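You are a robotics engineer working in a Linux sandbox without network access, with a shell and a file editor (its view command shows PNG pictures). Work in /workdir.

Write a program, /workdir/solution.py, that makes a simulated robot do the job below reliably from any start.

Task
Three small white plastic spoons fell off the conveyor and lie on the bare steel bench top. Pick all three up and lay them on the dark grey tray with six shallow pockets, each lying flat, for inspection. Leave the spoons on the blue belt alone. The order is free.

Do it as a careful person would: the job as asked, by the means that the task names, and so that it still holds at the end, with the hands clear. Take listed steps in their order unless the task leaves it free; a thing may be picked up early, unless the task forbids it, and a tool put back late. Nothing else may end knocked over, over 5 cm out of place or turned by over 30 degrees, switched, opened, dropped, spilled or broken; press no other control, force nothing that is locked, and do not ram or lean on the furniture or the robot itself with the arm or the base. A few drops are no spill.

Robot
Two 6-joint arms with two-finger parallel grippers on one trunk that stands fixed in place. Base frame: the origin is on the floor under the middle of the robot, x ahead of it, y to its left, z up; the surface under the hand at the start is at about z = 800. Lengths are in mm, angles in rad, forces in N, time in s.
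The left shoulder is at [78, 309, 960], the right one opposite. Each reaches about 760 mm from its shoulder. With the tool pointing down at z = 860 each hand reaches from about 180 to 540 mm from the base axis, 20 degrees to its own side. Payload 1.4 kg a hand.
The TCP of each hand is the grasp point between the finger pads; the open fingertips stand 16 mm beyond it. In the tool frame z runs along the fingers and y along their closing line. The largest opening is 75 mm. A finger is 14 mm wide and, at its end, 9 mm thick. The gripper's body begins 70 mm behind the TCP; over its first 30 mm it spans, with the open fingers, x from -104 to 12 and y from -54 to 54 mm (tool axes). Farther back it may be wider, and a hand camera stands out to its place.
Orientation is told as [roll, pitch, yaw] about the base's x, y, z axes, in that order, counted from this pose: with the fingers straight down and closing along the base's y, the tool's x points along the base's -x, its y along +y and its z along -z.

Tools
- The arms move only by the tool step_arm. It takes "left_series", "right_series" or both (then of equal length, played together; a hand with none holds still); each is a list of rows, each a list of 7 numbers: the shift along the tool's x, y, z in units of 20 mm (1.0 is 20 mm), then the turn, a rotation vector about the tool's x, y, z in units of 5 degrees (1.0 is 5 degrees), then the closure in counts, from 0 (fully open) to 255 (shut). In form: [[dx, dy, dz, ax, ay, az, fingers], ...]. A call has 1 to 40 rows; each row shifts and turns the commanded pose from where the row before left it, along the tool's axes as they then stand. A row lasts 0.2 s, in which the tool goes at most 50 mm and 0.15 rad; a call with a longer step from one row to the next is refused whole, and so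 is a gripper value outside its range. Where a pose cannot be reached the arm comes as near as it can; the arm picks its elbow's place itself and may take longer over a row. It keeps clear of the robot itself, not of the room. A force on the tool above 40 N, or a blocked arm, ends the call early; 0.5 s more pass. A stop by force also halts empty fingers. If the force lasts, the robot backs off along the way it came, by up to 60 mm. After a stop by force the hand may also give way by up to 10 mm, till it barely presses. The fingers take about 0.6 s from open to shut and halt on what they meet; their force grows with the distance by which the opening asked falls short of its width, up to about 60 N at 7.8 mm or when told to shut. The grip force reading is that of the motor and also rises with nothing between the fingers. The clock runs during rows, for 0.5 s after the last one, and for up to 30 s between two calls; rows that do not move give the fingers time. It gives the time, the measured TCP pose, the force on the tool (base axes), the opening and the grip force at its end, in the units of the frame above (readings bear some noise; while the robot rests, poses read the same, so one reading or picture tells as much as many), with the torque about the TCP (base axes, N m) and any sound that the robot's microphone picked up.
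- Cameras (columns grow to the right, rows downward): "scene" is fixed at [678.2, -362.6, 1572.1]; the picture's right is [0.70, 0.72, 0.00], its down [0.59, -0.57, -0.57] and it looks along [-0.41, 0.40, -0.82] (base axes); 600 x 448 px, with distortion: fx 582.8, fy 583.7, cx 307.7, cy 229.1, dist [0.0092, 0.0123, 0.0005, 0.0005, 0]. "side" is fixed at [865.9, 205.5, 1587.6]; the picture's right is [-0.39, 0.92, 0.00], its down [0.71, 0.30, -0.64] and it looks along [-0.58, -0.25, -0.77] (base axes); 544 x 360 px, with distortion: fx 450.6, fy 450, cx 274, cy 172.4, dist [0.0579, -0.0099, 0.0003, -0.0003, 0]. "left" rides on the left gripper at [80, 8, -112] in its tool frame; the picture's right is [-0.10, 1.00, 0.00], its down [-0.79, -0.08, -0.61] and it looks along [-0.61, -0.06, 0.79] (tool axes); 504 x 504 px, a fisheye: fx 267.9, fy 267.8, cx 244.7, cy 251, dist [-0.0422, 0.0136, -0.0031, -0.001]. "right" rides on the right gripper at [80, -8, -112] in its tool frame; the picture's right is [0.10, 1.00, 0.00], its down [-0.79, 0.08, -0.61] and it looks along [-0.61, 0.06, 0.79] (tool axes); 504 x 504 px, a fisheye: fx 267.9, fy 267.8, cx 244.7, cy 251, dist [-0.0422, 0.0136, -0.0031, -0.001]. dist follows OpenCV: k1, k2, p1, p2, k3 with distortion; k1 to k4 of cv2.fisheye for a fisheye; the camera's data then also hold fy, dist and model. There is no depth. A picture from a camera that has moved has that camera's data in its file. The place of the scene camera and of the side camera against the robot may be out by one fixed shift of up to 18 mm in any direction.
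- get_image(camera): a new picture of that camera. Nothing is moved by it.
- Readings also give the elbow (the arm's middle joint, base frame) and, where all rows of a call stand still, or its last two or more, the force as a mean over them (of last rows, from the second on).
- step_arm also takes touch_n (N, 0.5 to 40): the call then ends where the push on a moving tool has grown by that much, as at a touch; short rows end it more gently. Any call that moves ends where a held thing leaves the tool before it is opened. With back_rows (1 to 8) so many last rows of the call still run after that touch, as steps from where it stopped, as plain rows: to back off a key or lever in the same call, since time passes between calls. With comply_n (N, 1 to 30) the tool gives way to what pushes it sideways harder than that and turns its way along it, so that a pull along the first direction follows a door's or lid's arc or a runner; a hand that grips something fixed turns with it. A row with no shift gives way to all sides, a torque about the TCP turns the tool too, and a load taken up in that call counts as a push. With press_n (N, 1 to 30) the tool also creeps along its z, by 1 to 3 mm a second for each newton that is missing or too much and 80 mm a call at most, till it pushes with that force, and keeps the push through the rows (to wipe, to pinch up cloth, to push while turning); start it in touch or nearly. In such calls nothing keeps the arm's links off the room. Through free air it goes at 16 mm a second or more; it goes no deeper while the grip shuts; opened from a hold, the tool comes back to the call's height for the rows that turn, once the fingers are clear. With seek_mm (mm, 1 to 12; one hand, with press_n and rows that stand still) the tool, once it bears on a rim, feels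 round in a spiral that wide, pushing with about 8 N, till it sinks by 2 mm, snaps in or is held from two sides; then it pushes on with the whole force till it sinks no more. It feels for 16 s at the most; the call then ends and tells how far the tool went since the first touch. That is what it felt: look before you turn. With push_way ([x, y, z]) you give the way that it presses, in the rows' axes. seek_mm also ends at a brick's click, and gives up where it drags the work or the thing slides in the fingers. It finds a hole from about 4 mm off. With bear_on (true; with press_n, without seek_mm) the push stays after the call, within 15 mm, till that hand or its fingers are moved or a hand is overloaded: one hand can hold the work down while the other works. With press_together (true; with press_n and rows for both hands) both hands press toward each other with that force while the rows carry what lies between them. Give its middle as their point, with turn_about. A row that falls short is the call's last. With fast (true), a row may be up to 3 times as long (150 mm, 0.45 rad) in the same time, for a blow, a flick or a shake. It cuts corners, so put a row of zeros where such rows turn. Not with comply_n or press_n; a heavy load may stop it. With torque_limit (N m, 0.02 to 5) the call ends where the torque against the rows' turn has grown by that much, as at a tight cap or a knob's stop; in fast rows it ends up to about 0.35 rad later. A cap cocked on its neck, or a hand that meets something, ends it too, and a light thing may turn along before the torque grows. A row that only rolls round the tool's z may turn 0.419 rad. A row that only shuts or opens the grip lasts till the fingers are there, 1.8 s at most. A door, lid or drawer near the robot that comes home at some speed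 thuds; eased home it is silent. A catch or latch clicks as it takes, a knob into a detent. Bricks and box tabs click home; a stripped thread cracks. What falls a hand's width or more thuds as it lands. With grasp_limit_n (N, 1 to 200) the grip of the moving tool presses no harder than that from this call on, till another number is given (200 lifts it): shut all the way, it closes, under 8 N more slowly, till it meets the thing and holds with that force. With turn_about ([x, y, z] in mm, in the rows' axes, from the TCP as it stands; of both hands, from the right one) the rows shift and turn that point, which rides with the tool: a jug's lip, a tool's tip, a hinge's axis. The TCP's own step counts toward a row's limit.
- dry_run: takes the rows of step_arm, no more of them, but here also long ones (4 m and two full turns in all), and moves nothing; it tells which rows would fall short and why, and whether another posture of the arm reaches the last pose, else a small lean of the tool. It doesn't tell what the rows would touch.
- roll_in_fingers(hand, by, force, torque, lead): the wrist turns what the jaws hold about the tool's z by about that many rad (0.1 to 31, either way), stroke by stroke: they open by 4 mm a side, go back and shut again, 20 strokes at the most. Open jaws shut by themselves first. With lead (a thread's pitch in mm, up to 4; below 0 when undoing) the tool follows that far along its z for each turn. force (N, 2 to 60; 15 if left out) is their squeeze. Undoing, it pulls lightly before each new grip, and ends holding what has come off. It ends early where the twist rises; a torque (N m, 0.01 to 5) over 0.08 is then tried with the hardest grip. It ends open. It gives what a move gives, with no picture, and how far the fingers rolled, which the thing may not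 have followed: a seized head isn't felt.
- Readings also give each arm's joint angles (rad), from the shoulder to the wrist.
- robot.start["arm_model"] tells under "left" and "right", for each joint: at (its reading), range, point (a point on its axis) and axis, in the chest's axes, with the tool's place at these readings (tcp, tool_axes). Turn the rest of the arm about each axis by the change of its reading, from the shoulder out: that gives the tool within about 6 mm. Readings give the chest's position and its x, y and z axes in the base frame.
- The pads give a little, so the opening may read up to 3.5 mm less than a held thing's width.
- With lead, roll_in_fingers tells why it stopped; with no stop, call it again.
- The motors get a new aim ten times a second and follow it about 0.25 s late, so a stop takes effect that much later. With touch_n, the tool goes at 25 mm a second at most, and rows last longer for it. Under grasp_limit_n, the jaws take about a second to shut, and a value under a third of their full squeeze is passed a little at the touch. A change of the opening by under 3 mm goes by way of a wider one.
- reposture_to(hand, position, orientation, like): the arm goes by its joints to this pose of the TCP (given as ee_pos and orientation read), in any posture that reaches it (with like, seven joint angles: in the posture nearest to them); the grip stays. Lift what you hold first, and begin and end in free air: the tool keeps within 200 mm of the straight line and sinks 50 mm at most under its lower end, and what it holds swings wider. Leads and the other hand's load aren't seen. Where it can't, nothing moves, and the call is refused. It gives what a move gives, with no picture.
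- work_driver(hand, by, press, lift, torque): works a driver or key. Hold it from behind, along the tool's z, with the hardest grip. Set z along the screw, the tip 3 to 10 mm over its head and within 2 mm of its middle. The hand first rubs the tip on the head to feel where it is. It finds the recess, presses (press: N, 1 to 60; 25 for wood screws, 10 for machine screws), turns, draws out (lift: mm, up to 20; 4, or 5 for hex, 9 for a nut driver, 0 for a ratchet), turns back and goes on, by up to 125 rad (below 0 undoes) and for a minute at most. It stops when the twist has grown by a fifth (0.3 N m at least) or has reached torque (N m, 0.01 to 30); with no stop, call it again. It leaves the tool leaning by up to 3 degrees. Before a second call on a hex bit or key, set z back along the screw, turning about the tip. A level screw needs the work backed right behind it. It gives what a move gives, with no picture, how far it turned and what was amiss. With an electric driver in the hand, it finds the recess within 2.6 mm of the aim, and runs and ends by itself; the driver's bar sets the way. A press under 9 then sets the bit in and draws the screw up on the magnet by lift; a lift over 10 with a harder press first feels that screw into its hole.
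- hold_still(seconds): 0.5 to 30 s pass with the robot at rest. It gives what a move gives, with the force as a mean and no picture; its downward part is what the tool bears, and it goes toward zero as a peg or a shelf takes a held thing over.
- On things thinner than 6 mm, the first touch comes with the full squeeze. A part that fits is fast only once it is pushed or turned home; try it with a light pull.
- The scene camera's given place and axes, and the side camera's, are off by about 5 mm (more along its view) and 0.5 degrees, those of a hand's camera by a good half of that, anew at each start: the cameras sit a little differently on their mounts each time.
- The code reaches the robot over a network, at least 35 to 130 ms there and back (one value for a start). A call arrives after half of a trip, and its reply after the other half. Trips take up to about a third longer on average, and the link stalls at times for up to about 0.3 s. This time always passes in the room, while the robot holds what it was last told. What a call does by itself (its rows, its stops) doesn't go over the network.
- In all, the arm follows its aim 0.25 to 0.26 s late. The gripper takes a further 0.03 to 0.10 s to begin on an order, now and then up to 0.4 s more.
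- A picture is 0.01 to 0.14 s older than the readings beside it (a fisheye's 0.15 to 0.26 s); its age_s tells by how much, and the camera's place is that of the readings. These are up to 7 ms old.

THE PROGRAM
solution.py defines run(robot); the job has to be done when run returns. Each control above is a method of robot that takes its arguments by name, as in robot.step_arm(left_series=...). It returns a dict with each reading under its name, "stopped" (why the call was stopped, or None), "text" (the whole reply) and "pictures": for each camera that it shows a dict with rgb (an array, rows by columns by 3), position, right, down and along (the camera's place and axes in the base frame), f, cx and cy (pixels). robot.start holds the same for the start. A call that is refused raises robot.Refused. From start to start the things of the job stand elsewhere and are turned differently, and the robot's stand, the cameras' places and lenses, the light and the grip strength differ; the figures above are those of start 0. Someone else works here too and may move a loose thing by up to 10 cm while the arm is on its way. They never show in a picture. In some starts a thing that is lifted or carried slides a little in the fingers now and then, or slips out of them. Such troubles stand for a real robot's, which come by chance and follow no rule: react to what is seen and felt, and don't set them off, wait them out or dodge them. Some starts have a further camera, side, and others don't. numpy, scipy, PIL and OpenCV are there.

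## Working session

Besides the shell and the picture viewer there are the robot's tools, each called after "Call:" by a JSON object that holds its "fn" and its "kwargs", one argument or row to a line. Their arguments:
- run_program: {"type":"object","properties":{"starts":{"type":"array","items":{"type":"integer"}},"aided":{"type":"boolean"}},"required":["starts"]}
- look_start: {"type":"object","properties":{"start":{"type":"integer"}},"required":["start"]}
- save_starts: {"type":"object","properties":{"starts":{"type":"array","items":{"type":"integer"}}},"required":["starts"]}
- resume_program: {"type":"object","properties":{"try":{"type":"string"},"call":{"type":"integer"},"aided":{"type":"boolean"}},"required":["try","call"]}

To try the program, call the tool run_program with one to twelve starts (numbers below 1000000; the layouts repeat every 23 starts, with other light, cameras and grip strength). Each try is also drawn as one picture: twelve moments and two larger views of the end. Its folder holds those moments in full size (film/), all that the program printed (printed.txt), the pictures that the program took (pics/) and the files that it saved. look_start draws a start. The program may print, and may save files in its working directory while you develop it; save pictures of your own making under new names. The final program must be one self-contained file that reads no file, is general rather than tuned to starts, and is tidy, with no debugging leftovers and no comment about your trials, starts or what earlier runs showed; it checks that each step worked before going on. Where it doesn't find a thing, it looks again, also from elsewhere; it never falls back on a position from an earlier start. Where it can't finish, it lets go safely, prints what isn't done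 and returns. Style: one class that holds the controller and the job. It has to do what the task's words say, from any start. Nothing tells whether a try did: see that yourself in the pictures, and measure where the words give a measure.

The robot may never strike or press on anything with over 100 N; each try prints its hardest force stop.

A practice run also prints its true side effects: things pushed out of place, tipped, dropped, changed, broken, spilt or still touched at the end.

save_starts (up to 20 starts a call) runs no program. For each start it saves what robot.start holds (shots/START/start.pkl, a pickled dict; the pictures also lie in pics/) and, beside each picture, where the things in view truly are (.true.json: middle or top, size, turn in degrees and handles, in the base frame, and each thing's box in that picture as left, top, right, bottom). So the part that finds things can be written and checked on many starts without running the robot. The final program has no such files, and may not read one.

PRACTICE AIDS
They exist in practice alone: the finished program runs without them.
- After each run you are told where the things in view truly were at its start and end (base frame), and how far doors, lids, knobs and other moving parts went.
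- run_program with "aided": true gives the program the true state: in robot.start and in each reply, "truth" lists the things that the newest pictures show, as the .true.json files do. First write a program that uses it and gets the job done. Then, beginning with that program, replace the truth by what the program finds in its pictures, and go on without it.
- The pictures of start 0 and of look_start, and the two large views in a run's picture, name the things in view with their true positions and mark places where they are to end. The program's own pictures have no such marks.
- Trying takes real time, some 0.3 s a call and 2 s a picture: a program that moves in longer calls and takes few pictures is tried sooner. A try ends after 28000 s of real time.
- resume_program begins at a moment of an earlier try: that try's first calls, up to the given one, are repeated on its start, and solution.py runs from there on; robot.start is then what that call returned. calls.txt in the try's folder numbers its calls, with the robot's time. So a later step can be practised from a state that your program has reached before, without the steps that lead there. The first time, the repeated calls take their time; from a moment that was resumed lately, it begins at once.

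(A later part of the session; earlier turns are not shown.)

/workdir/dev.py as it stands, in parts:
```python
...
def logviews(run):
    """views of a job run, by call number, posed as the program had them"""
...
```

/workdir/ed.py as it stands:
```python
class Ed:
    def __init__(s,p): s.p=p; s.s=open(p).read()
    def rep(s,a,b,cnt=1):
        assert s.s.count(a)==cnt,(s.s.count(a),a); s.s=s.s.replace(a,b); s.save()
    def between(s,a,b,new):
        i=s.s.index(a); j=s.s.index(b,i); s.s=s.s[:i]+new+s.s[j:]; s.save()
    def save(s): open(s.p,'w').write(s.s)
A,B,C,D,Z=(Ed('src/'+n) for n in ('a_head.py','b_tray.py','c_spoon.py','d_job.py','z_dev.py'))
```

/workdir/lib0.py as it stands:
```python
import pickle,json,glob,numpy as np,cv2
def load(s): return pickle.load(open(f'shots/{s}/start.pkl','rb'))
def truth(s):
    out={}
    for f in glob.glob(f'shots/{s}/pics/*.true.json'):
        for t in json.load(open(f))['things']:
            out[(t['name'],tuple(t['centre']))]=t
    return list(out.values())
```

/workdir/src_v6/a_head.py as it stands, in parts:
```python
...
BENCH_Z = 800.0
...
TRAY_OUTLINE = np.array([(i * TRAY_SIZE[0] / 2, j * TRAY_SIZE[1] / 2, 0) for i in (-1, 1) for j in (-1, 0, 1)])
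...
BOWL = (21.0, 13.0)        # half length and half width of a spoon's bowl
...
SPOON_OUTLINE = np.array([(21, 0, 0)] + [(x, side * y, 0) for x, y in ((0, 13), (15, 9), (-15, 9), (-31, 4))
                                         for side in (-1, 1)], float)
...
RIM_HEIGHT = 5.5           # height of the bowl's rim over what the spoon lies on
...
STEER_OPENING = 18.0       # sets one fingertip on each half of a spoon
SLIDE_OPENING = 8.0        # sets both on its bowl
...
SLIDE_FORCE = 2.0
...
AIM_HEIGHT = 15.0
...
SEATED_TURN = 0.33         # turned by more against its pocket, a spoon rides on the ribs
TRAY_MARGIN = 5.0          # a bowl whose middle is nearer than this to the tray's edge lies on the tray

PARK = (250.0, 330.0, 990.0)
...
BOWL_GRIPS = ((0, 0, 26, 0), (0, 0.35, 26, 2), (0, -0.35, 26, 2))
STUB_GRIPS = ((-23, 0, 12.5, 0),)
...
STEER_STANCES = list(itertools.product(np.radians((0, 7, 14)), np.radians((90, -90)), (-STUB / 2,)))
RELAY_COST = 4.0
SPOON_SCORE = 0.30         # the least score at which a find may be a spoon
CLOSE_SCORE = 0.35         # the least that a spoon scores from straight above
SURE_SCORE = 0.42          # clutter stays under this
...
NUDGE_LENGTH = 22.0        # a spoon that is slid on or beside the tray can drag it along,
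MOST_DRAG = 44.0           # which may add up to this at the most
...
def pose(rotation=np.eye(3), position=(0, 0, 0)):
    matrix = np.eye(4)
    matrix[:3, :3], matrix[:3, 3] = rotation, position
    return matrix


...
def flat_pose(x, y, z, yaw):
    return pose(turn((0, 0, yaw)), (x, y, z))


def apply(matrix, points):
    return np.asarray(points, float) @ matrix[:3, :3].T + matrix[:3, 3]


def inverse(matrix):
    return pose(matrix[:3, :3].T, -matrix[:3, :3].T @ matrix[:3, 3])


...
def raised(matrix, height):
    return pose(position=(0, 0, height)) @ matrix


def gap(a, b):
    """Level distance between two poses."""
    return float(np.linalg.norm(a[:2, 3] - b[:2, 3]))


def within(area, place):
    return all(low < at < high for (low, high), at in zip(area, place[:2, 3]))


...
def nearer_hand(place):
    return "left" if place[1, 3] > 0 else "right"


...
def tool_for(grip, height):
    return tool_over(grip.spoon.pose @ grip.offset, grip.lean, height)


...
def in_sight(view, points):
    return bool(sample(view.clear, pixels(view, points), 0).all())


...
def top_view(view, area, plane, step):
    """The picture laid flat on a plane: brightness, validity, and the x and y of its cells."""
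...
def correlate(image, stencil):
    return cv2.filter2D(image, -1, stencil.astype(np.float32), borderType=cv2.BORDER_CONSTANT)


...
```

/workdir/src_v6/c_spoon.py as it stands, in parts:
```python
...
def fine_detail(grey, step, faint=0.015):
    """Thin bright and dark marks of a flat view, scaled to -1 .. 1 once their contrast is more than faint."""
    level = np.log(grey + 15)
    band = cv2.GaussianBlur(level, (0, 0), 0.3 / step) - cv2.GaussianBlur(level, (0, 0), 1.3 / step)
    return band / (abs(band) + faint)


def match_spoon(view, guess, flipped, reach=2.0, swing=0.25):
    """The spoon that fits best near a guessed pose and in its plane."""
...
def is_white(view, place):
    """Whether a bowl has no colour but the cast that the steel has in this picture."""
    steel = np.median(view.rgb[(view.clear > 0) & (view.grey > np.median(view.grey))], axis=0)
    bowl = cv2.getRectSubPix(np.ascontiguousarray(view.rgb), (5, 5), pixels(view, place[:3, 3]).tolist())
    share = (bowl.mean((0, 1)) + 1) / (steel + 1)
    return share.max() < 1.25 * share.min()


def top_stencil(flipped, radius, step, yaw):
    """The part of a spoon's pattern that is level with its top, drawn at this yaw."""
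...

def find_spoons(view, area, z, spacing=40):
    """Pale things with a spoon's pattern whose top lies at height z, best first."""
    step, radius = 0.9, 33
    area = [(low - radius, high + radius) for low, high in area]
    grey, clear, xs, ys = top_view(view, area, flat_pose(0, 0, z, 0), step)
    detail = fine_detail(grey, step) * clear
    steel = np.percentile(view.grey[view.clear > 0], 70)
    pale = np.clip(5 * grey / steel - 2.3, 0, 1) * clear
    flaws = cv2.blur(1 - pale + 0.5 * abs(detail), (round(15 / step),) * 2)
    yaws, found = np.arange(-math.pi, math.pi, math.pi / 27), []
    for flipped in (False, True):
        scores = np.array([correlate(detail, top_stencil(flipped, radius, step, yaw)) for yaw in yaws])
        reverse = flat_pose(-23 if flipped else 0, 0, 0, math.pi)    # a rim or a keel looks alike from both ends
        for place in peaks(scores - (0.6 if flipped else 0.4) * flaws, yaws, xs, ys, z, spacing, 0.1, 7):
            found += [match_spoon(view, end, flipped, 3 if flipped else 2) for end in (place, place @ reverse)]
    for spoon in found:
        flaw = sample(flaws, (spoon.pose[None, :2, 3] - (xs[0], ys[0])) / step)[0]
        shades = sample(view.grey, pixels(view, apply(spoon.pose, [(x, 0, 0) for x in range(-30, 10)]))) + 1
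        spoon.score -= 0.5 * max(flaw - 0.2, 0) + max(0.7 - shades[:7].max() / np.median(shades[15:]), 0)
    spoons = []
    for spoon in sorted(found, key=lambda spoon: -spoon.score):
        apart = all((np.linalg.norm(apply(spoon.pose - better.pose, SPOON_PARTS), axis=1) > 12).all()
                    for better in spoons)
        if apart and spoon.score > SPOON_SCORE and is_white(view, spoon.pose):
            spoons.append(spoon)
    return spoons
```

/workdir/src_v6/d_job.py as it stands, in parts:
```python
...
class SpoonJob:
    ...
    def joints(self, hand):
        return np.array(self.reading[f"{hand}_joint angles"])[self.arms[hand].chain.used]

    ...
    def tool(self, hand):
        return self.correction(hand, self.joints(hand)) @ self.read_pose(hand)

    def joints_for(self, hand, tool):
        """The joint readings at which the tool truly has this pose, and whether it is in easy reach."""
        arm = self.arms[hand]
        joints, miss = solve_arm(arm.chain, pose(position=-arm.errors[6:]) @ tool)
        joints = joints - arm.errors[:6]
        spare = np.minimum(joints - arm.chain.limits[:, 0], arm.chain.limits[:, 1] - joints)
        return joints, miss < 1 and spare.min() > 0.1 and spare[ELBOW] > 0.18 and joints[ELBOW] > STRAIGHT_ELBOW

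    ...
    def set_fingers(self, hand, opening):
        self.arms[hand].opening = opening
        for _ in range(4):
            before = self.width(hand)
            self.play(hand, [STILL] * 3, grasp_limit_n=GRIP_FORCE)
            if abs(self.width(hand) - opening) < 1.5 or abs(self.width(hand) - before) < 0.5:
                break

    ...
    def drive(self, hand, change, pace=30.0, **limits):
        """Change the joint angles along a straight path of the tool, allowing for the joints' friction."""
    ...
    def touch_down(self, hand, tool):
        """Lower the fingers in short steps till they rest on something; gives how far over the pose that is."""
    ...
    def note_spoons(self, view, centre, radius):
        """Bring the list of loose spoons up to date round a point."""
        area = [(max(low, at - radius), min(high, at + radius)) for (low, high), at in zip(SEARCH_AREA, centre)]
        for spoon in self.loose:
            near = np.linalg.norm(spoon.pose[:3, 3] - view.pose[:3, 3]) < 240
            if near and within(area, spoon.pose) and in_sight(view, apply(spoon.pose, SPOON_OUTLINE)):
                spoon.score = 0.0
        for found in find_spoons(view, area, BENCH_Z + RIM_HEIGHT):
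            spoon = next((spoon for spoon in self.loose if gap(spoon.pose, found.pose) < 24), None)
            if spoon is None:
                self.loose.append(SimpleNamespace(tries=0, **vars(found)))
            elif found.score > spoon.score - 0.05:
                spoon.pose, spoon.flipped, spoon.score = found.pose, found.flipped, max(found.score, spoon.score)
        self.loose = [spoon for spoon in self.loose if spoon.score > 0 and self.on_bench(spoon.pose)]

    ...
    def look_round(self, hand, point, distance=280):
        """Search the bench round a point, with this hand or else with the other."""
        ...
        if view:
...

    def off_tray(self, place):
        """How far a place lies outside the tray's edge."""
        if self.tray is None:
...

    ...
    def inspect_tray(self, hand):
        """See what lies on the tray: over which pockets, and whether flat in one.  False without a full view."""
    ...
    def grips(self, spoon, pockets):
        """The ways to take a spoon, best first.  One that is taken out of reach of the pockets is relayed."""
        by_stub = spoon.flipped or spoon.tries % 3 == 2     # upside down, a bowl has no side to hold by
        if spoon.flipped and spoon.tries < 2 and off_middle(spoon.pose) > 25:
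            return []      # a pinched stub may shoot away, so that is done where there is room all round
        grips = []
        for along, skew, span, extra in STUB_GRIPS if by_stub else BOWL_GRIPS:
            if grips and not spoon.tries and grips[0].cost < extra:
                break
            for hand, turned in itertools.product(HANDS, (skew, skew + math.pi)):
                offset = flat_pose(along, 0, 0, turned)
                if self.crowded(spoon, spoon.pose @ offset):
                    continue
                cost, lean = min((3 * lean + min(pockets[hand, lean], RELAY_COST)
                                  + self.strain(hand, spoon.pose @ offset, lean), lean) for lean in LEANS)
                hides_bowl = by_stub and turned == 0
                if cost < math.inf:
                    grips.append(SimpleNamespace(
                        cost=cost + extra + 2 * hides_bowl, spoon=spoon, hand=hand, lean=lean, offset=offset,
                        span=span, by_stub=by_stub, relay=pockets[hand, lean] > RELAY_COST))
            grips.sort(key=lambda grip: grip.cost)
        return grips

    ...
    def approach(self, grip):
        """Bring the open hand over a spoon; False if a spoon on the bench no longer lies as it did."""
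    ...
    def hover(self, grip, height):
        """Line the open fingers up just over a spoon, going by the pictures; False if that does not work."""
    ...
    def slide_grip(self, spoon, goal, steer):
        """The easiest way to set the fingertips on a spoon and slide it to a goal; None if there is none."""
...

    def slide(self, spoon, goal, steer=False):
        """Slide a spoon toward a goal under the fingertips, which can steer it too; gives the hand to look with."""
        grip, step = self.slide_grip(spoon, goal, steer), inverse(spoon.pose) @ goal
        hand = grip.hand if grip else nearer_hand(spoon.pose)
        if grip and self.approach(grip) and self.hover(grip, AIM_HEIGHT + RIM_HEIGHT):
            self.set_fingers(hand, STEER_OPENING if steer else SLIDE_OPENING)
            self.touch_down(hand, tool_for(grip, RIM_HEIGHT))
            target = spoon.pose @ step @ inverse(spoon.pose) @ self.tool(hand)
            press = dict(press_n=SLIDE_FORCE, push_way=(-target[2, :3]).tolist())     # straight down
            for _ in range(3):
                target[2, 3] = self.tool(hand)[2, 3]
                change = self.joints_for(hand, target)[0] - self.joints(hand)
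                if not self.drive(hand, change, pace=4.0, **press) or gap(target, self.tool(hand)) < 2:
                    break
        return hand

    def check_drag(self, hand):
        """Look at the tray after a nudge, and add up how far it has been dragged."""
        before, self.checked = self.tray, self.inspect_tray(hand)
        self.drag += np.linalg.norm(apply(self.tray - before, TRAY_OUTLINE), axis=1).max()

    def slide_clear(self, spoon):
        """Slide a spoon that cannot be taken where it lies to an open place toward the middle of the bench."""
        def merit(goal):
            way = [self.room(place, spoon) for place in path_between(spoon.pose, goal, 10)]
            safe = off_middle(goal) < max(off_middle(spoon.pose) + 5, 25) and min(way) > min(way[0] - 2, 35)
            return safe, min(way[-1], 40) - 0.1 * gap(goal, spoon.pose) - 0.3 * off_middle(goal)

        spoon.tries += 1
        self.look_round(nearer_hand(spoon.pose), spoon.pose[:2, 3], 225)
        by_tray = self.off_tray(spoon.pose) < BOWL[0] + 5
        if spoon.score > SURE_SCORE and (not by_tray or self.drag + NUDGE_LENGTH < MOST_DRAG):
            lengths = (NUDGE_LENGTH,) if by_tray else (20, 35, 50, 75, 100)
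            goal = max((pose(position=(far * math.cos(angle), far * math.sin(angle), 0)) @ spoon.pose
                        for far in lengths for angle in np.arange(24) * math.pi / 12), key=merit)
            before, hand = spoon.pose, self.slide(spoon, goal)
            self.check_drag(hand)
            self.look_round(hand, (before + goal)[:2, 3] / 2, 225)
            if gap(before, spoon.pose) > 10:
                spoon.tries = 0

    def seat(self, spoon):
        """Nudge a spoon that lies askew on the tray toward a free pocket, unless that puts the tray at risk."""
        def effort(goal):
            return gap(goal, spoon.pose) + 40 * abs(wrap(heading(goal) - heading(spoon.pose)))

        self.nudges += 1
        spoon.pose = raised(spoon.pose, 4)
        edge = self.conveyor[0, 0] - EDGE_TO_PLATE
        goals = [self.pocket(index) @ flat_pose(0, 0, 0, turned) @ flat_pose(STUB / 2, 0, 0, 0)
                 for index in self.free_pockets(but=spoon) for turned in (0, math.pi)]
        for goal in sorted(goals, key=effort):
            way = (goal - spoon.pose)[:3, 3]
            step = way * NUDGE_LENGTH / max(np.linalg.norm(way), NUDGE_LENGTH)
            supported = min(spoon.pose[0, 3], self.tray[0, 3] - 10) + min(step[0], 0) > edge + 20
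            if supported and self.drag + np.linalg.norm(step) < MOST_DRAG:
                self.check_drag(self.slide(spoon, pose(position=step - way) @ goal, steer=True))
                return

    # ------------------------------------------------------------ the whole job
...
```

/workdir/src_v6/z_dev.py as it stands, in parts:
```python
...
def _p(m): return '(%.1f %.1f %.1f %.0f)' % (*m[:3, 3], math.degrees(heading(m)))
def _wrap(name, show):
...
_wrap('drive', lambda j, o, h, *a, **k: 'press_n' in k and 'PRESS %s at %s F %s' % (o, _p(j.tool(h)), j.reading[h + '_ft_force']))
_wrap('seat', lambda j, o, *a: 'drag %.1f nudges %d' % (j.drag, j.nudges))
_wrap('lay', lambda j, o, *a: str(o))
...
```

View /workdir/v/a.png

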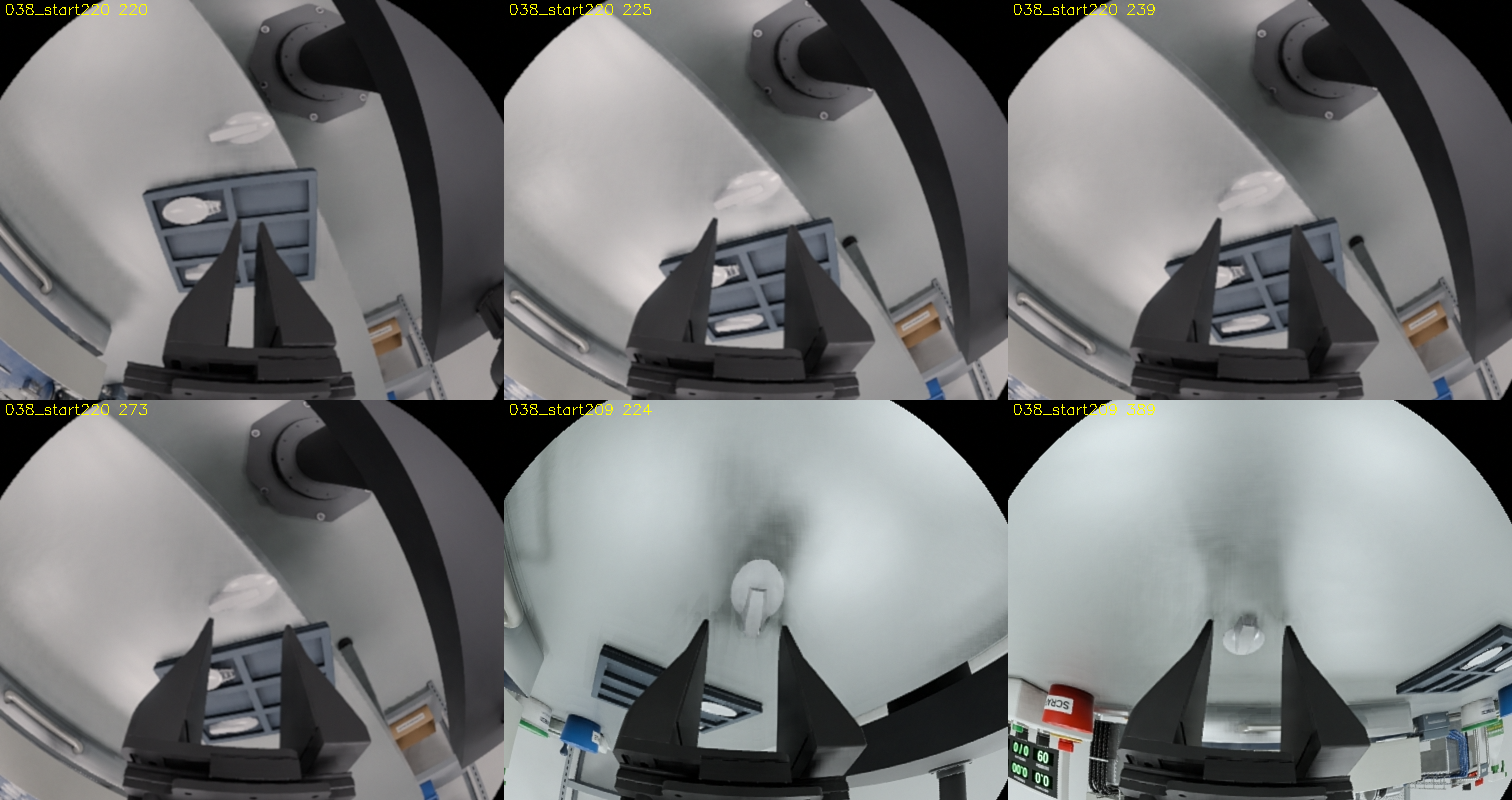

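```bash
cd /workdir && cat dev.py; cat > t70.py <<'EOF'
exec(open('dev.py').read())
V=logviews('runs/038_start220')
for n in (220,225,239,256,273,286):
    k=min(V,key=lambda k:abs(k-n)); v=V[k]
    g=flat_pose(267,-15,805.5,math.radians(164))
    a=match_spoon(v,g,True,5,.25); b=match_spoon(v,g,False,5,.25)
    print(k,'direct F %.2f'%a.score,a.pose[:2,3].round(1),'U %.2f'%b.score,[(s.pose[:2,3].round(),round(s.score,2),s.flipped) for s in find_spoons(v,[(217,317),(-65,35)],805.5)], 'white',is_white(v,a.pose))
    step,radius=.9,33
    grey,clear,xs,ys=top_view(v,[(184,350),(-98,68)],flat_pose(0,0,805.5,0),step)
    detail=fine_detail(grey,step)*clear; steel=np.percentile(v.grey[v.clear>0],70); pale=np.clip(5*grey/steel-2.3,0,1)*clear
    flaws=cv2.blur(1-pale+.5*abs(detail),(17,17))
    yaws=np.arange(-math.pi,math.pi,math.pi/27)
    sc=np.array([correlate(detail,top_stencil(True,radius,step,y)) for y in yaws]).max(0)
    i,j=int((a.pose[1,3]-ys[0])/step),int((a.pose[0,3]-xs[0])/step)
    print('   coarse %.2f flaw %.2f'%(sc[i-2:i+3,j-2:j+3].max(),flaws[i,j]), 'best',(sc-.6*flaws).max().round(2))
    cv2.imwrite('/tmp/tv%d.png'%n,cv2.resize(np.hstack([grey*clear,128+127*detail]).astype(np.uint8),None,fx=1.5,fy=1.5))
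cv2.imwrite('v/a.png',np.hstack([cv2.imread('/tmp/tv%d.png'%n) for n in (220,225,286)]))
EOF
python t70.py
```

```text
import glob,pickle,time,sys,os
exec(''.join(open(f).read() for f in sorted(glob.glob('src/[a-c]_*.py'))))
from scipy.optimize import least_squares
from geo import shots,sheet
from lib0 import load,truth
def toolpose(read,h): return pose(Rotation.from_euler('xyz',read[h+'_orientation']).as_matrix()@TOOL_DOWN,read[h+'_ee_pos'])
def startshots(n):
    d=load(n); d['truth']=truth(n)
    return [dict(tag='start',cam=c,pic=p,read=d,truth=d['truth'],start=d,run=f'shots/{n}') for c,p in d['pictures'].items()]
def viewof(s,margin=6):
    v=make_view(s['pic'])
    if s['cam'] in HANDS: hide_gripper(v,inverse(v.pose)@toolpose(s['read'],s['cam']),s['read'][s['cam']+'_grip_width'])
    return v
def calibrated(run):
    """shots of a run with hand cameras corrected through the joint model, in the true frame"""
    S=shots(run); F=pickle.load(open('fits.pkl','rb')); out=[]
    for h in HANDS:
        O=[f for f in F if f['run']==run and f['cam']==h and f['q']>.88 and f['n']>150]
        ch=arm_chain(S[0]['start'],h); tr=[t for t in S[0]['start']['truth'] if t['name']=='sample tray'][0]
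        T0=flat_pose(*tr['centre'][:2],811,math.radians(tr['yaw']))
        def cor(x,read,P):
            q=np.array(read[h+'_joint angles'])[ch.used]
            return nudge([*x[6:9],0,0,0])@forward(ch,q+x[:6])[0]@inverse(forward(ch,q)[0])@P
        def errs(x):
            o_=[]
            for o in O:
                W=cor(x,o['read'],o['pose'])@o['frame']
                if W[:3,0]@T0[:3,0]<0: W=W@flat_pose(0,0,0,math.pi)
                o_.append(np.r_[W[:3,3]-T0[:3,3],np.degrees(turn_vector(W[:3,:3]@T0[:3,:3].T))]/[1,1,1,.3,.3,.4])
            return np.ravel(o_)
        sp=np.r_[.015,.02,.02,.05,.04,.05,5,5,5]
        x=least_squares(lambda x:np.r_[errs(x),x/sp],np.zeros(9),x_scale=sp,loss='soft_l1',f_scale=1.5).x if O else np.zeros(9)
        for s in S:
            if s['cam']==h:
                s['view']=viewof(s); s['view'].pose=cor(x,s['read'],s['view'].pose)
    for s in S:
        if 'view' not in s: s['view']=viewof(s)
    return S
def patch(v,P,z,size=(70,44),res=.25,img=None):
    a,b=np.meshgrid(np.arange(-size[0]/2,size[0]/2,res),np.arange(-size[1]/2,size[1]/2,res))
    X=apply(P,np.stack([a,b,a*0],-1)); X[...,2]=z
    uv=pixels(v,X).astype(np.float32); return cv2.remap(v.grey if img is None else img,uv,None,cv2.INTER_CUBIC)
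def logviews(run):
    """views of a job run, by call number, posed as the program had them"""
    L=pickle.load(open(run+'/log.pkl','rb')); out={}; last=L[0][1]
    for i,(t,o) in enumerate(L):
        if 'left_ee_pos' in o: last=o
        if t=='view':
            g=L[i-1][1]; p=g['pictures'][o['hand']]; v=make_view(p); v.rgb=p['rgb']
            hide_gripper(v,inverse(o['mount'])@inverse(v.pose)@toolpose(last,o['hand']),last[o['hand']+'_grip_width'])
            v.given=v.pose; v.pose=o['pose']; v.hand=o['hand']; v.tooltrue=o['tool']; v.tray0=o['tray']; v.truth=g.get('truth'); v.read=last; v.n=o['n']; v.run=run
            out[o['n']]=v
    return out
def remount(V):
    """true tool pose in the camera's axes per hand, from the finger outline"""
    out={}
    for h in HANDS:
        F=[]
        for k,v in V.items():
            if v.hand==h and v.read[h+'_grip_width']>35 and len(F)<6:
                T=inverse(v.given)@toolpose(v.read,h); f=fit_fingers(v,T,v.read[h+'_grip_width'])
                if f is not None: F.append(f)
        if F: out[h]=pose(F[0][:3,:3],np.median([f[:3,3] for f in F],0))
    return out
220 direct F 0.64 [267.9 -15.4] U 0.32 [(array([268., -15.]), 0.64, True), (array([351.,  22.]), 0.4, False)] white True
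   coarse 0.47 flaw 0.17 best 0.37
225 direct F 0.51 [268.3 -14.6] U 0.24 [(array([296.,  41.]), np.float32(0.33), False)] white True
   coarse 0.30 flaw 0.14 best 0.23
239 direct F 0.51 [268.3 -15.2] U 0.28 [(array([296.,  41.]), np.float32(0.35), False)] white True
   coarse 0.25 flaw 0.15 best 0.22
256 direct F 0.53 [267.7 -14.9] U 0.27 [(array([268., -15.]), 0.53, True), (array([297.,  42.]), np.float32(0.33), False)] white True
   coarse 0.31 flaw 0.14 best 0.23
273 direct F 0.50 [268.1 -14.9] U 0.27 [(array([295.,  41.]), np.float32(0.34), False)] white True
   coarse 0.21 flaw 0.14 best 0.21
286 direct F 0.51 [268.1 -14.9] U 0.27 [(array([268., -15.]), 0.51, True)] white True
   coarse 0.27 flaw 0.15 best 0.21
```

View /workdir/v/a.png

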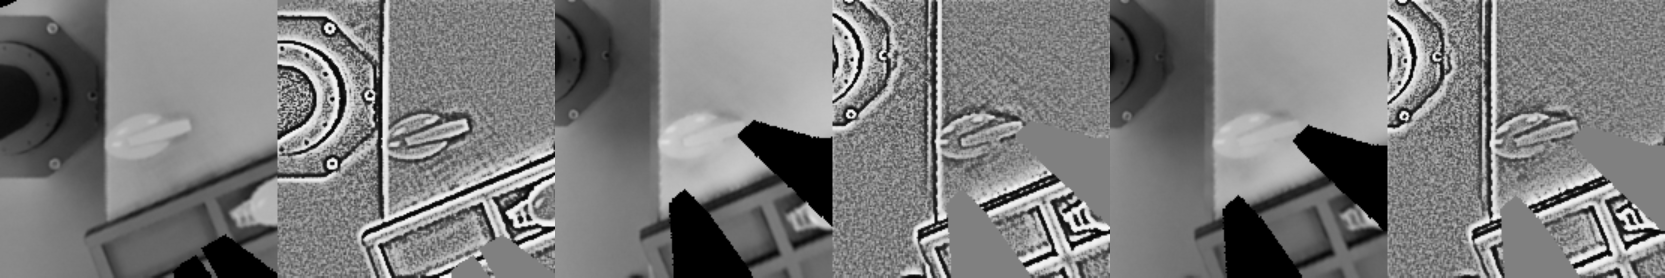

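```bash
cd /workdir && cat > e10.py <<'EOF'
from ed import *
C.rep('''def find_spoons(view, area, z, spacing=40):
    """Pale things with a spoon's pattern whose top lies at height z, best first."""''',
'''def find_spoons(view, area, z, spacing=40, expected=()):
    """Pale things with a spoon's pattern whose top lies at height z, best first."""''')
C.rep('''    yaws, found = np.arange(-math.pi, math.pi, math.pi / 27), []
''','''    yaws = np.arange(-math.pi, math.pi, math.pi / 27)
    found = [match_spoon(view, raised(spoon.pose, z - spoon.pose[2, 3]), spoon.flipped, 5) for spoon in expected]
''')
D.rep('''        for spoon in self.loose:
            near = np.linalg.norm(spoon.pose[:3, 3] - view.pose[:3, 3]) < 240
            if near and within(area, spoon.pose) and in_sight(view, apply(spoon.pose, SPOON_OUTLINE)):
                spoon.score = 0.0
        for found in find_spoons(view, area, BENCH_Z + RIM_HEIGHT):
''','''        expected = [spoon for spoon in self.loose
                    if within(area, spoon.pose) and np.linalg.norm(spoon.pose[:3, 3] - view.pose[:3, 3]) < 240]
        for spoon in expected:
            if in_sight(view, apply(spoon.pose, SPOON_OUTLINE)):
                spoon.score = 0.0
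        for found in find_spoons(view, area, BENCH_Z + RIM_HEIGHT, expected=expected):
''')
D.rep('''        grips = []
        for along, skew, span, extra in STUB_GRIPS if by_stub else BOWL_GRIPS:''','''        grips, weight = [], STUB_LEAN_COST if by_stub else LEAN_COST
        relayed = RELAY_COST + min(weight * lean + strain for (_, lean), strain in pockets.items())
        for along, skew, span, extra in STUB_GRIPS if by_stub else BOWL_GRIPS:''')
D.rep('''min((3 * lean + min(pockets[hand, lean], RELAY_COST)''','''min((weight * lean + min(pockets[hand, lean], relayed)''')
D.rep('''relay=pockets[hand, lean] > RELAY_COST))''','''relay=pockets[hand, lean] > relayed))''')
A.rep('''RELAY_COST = 4.0
''','''LEAN_COST = 3.0            # for each rad
STUB_LEAN_COST = 16.0      # leaning fingers hardly hold a stub
RELAY_COST = 3.5
''')
D.between('''    def slide(self, spoon, goal, steer=False):''','''    def slide_clear(''','''    def slide(self, spoon, goal, steer=False):
        """Slide a spoon toward a goal under the fingertips, then check the tray; False if no hand can get at it."""
        grip, step = self.slide_grip(spoon, goal, steer), inverse(spoon.pose) @ goal
        if grip is None:
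            return False
        hand, tray = grip.hand, self.tray
        if self.approach(grip) and self.hover(grip, AIM_HEIGHT + RIM_HEIGHT):
            self.set_fingers(hand, STEER_OPENING if steer else SLIDE_OPENING)
            self.touch_down(hand, tool_for(grip, RIM_HEIGHT))
            target = spoon.pose @ step @ inverse(spoon.pose) @ self.tool(hand)
            press = dict(press_n=SLIDE_FORCE, push_way=(-target[2, :3]).tolist())     # straight down
            for _ in range(3):
                target[2, 3] = self.tool(hand)[2, 3]
                change = self.joints_for(hand, target)[0] - self.joints(hand)
                if not self.drive(hand, change, pace=4.0, **press) or gap(target, self.tool(hand)) < 2:
                    break
        self.checked = self.inspect_tray(hand)
        if self.off_tray(spoon.pose) < BY_TRAY:
            self.drag += np.linalg.norm(apply(self.tray - tray, TRAY_OUTLINE), axis=1).max()
        return True

''')
D.between('''        by_tray = self.off_tray(spoon.pose) < BOWL[0] + 5''','''    def seat(''','''        start, by_tray = spoon.pose, self.off_tray(spoon.pose) < BY_TRAY
        lengths = (NUDGE_LENGTH,) if by_tray else (20, 35, 50, 75, 100)
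        goal = max((pose(position=(far * math.cos(angle), far * math.sin(angle), 0)) @ start
                    for far in lengths for angle in np.arange(24) * math.pi / 12), key=merit)
        risky = by_tray and self.drag + NUDGE_LENGTH > MOST_DRAG
        if spoon.score > SURE_SCORE and not risky and self.slide(spoon, goal):
            self.look_round(nearer_hand(goal), (start + goal)[:2, 3] / 2, 225)
            if gap(start, spoon.pose) > 10:
                spoon.tries = 0

''')
D.rep('''            if supported and self.drag + np.linalg.norm(step) < MOST_DRAG:
                self.check_drag(self.slide(spoon, pose(position=step - way) @ goal, steer=True))
                return
''','''            risky = not supported or self.drag + np.linalg.norm(step) > MOST_DRAG
            if not risky and self.slide(spoon, pose(position=step - way) @ goal, steer=True):
                return
''')
A.rep('''TRAY_MARGIN = 5.0          # a bowl whose middle is nearer than this to the tray's edge lies on the tray
''','''TRAY_MARGIN = 5.0          # a bowl whose middle is nearer than this to the tray's edge lies on the tray,
BY_TRAY = 26.0             # and nearer than this it may touch it
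''')
D.rep('''        if self.off_tray(spoon.pose) < BY_TRAY:
            self.drag += np.linalg.norm(apply(self.tray - tray, TRAY_OUTLINE), axis=1).max()
''','''        self.drag += np.linalg.norm(apply(self.tray - tray, TRAY_OUTLINE), axis=1).max()
''')
Z.rep('''_wrap('seat',''','''_wrap('put_down', lambda j, o, h, p, *a: _p(p))
_wrap('seat',''')
EOF
python e10.py && cat harness_flip3.py; grep -n check_drag src/*
```

```text
# ======== practice harness: turn the spoons over first, then do the job
_rng = np.random.default_rng(2)
_work0 = SpoonJob.work
def _work(j):
    j.survey(0.0); j.checked = j.inspect_tray('right')
    for k in range(9):
        up = [s for s in j.loose if not s.flipped and s.score > SURE_SCORE]
        if not up: break
        spoon = up[0]
        opts = [(j.strain(h, spoon.pose @ flat_pose(0, 0, 0, t), l) + 6 * l, h, t, l) for h in HANDS for t in (0, math.pi) for l in (-0.5, -0.3, 0, 0.25, 0.5) if l >= 0 or spoon.pose[0, 3] < 440]
        _, hand, turned, lean = min(opts)
        spots = [flat_pose(x, y * SIDE[hand], 805.5, 0.3 * SIDE[hand]) for x in (400, 370) for y in range(120, 400, 30)]
        at = max(spots, key=lambda p: min(j.room(p, spoon), 100) - 0.02 * abs(p[1, 3]))
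        grip = SimpleNamespace(spoon=spoon, hand=hand, lean=lean, offset=flat_pose(0, 0, 0, turned))
        if j.approach(grip) and j.straddle(grip):
            j.set_fingers(hand, 0); j.forget(spoon)
            j.travel(hand, tool_over(at, 0.3, 50), 35)
            j.go(hand, tool_over(at, 1.15, _rng.uniform(48, 60)))
            j.set_fingers(hand, OPENING)
            j.go(hand, tool_over(at, 0.3, 90))
        else:
            at = spoon.pose; spoon.score -= 0.1
        j.look_round(hand, at[:2, 3] + (20, 0))
        print('DROPPED lean', lean, _loose(j))
    _work0(j)
SpoonJob.work = _work
```

```bash
cd /workdir; ls; wc -l src/*; cat build.sh
```

```text
build.sh
cupdata.pkl
cups.py
dev.py
drv.npy
e1.py
e10.py
e2.py
e3.py
e4.py
e5.py
e6.py
e7.py
e8.py
e9.py
ed.py
ends.py
exp2.py
exp_base.py
fits.pkl
geo.py
good_023.py
harness_drag.py
harness_drop.py
harness_drop2.py
harness_drop3.py
harness_flip.py
harness_flip3.py
harness_slide.py
kin.py
layouts.txt
lib0.py
mkresume.py
mkset.py
mkset2.py
pics
r35.pkl
r35_old.pkl
rec.pkl
runs
seg.pkl
shots
show.py
solution.py
sq.py
src
src_v1
src_v2
src_v3
src_v4
src_v5
src_v6
start0
t1.py
t10.py
t11.py
t12.py
t13.py
t14.py
t15.py
t2.py
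t20.py
t21.py
t22.py
t23.py
t24.py
t25.py
t26.py
t27.py
t28.py
t29.py
t3.py
t30.py
t31.py
t32.py
t33.py
t34.py
t35.py
t36.py
t37.py
t38.py
t39.py
t4.py
t40.py
t41.py
t42.py
t43.py
t44.py
t45.py
t46.py
t47.py
t48.py
t49.py
t5.py
t50.py
t51.py
t52.py
t53.py
t54.py
t55.py
t56.py
t57.py
t58.py
t59.py
t6.py
t60.py
t61.py
t62.py
t63.py
t64.py
t65.py
t66.py
t67.py
t68.py
t69.py
t7.py
t70.py
t8.py
t9.py
things.pkl
tr.sh
tr2.sh
tr3.sh
trayfit.py
trayhist.py
tt.py
v
wrist.pkl
  416 src/a_head.py
  121 src/b_tray.py
  107 src/c_spoon.py
  676 src/d_job.py
   74 src/z_dev.py
 1394 total
#!/bin/bash
cd /workdir
if [ "$1" = final ]; then cat src/[a-d]_*.py > solution.py; else cat src/[a-d]_*.py src/z_dev.py > solution.py; fi
python -c "import ast;ast.parse(open('solution.py').read())" && wc -l solution.py
```

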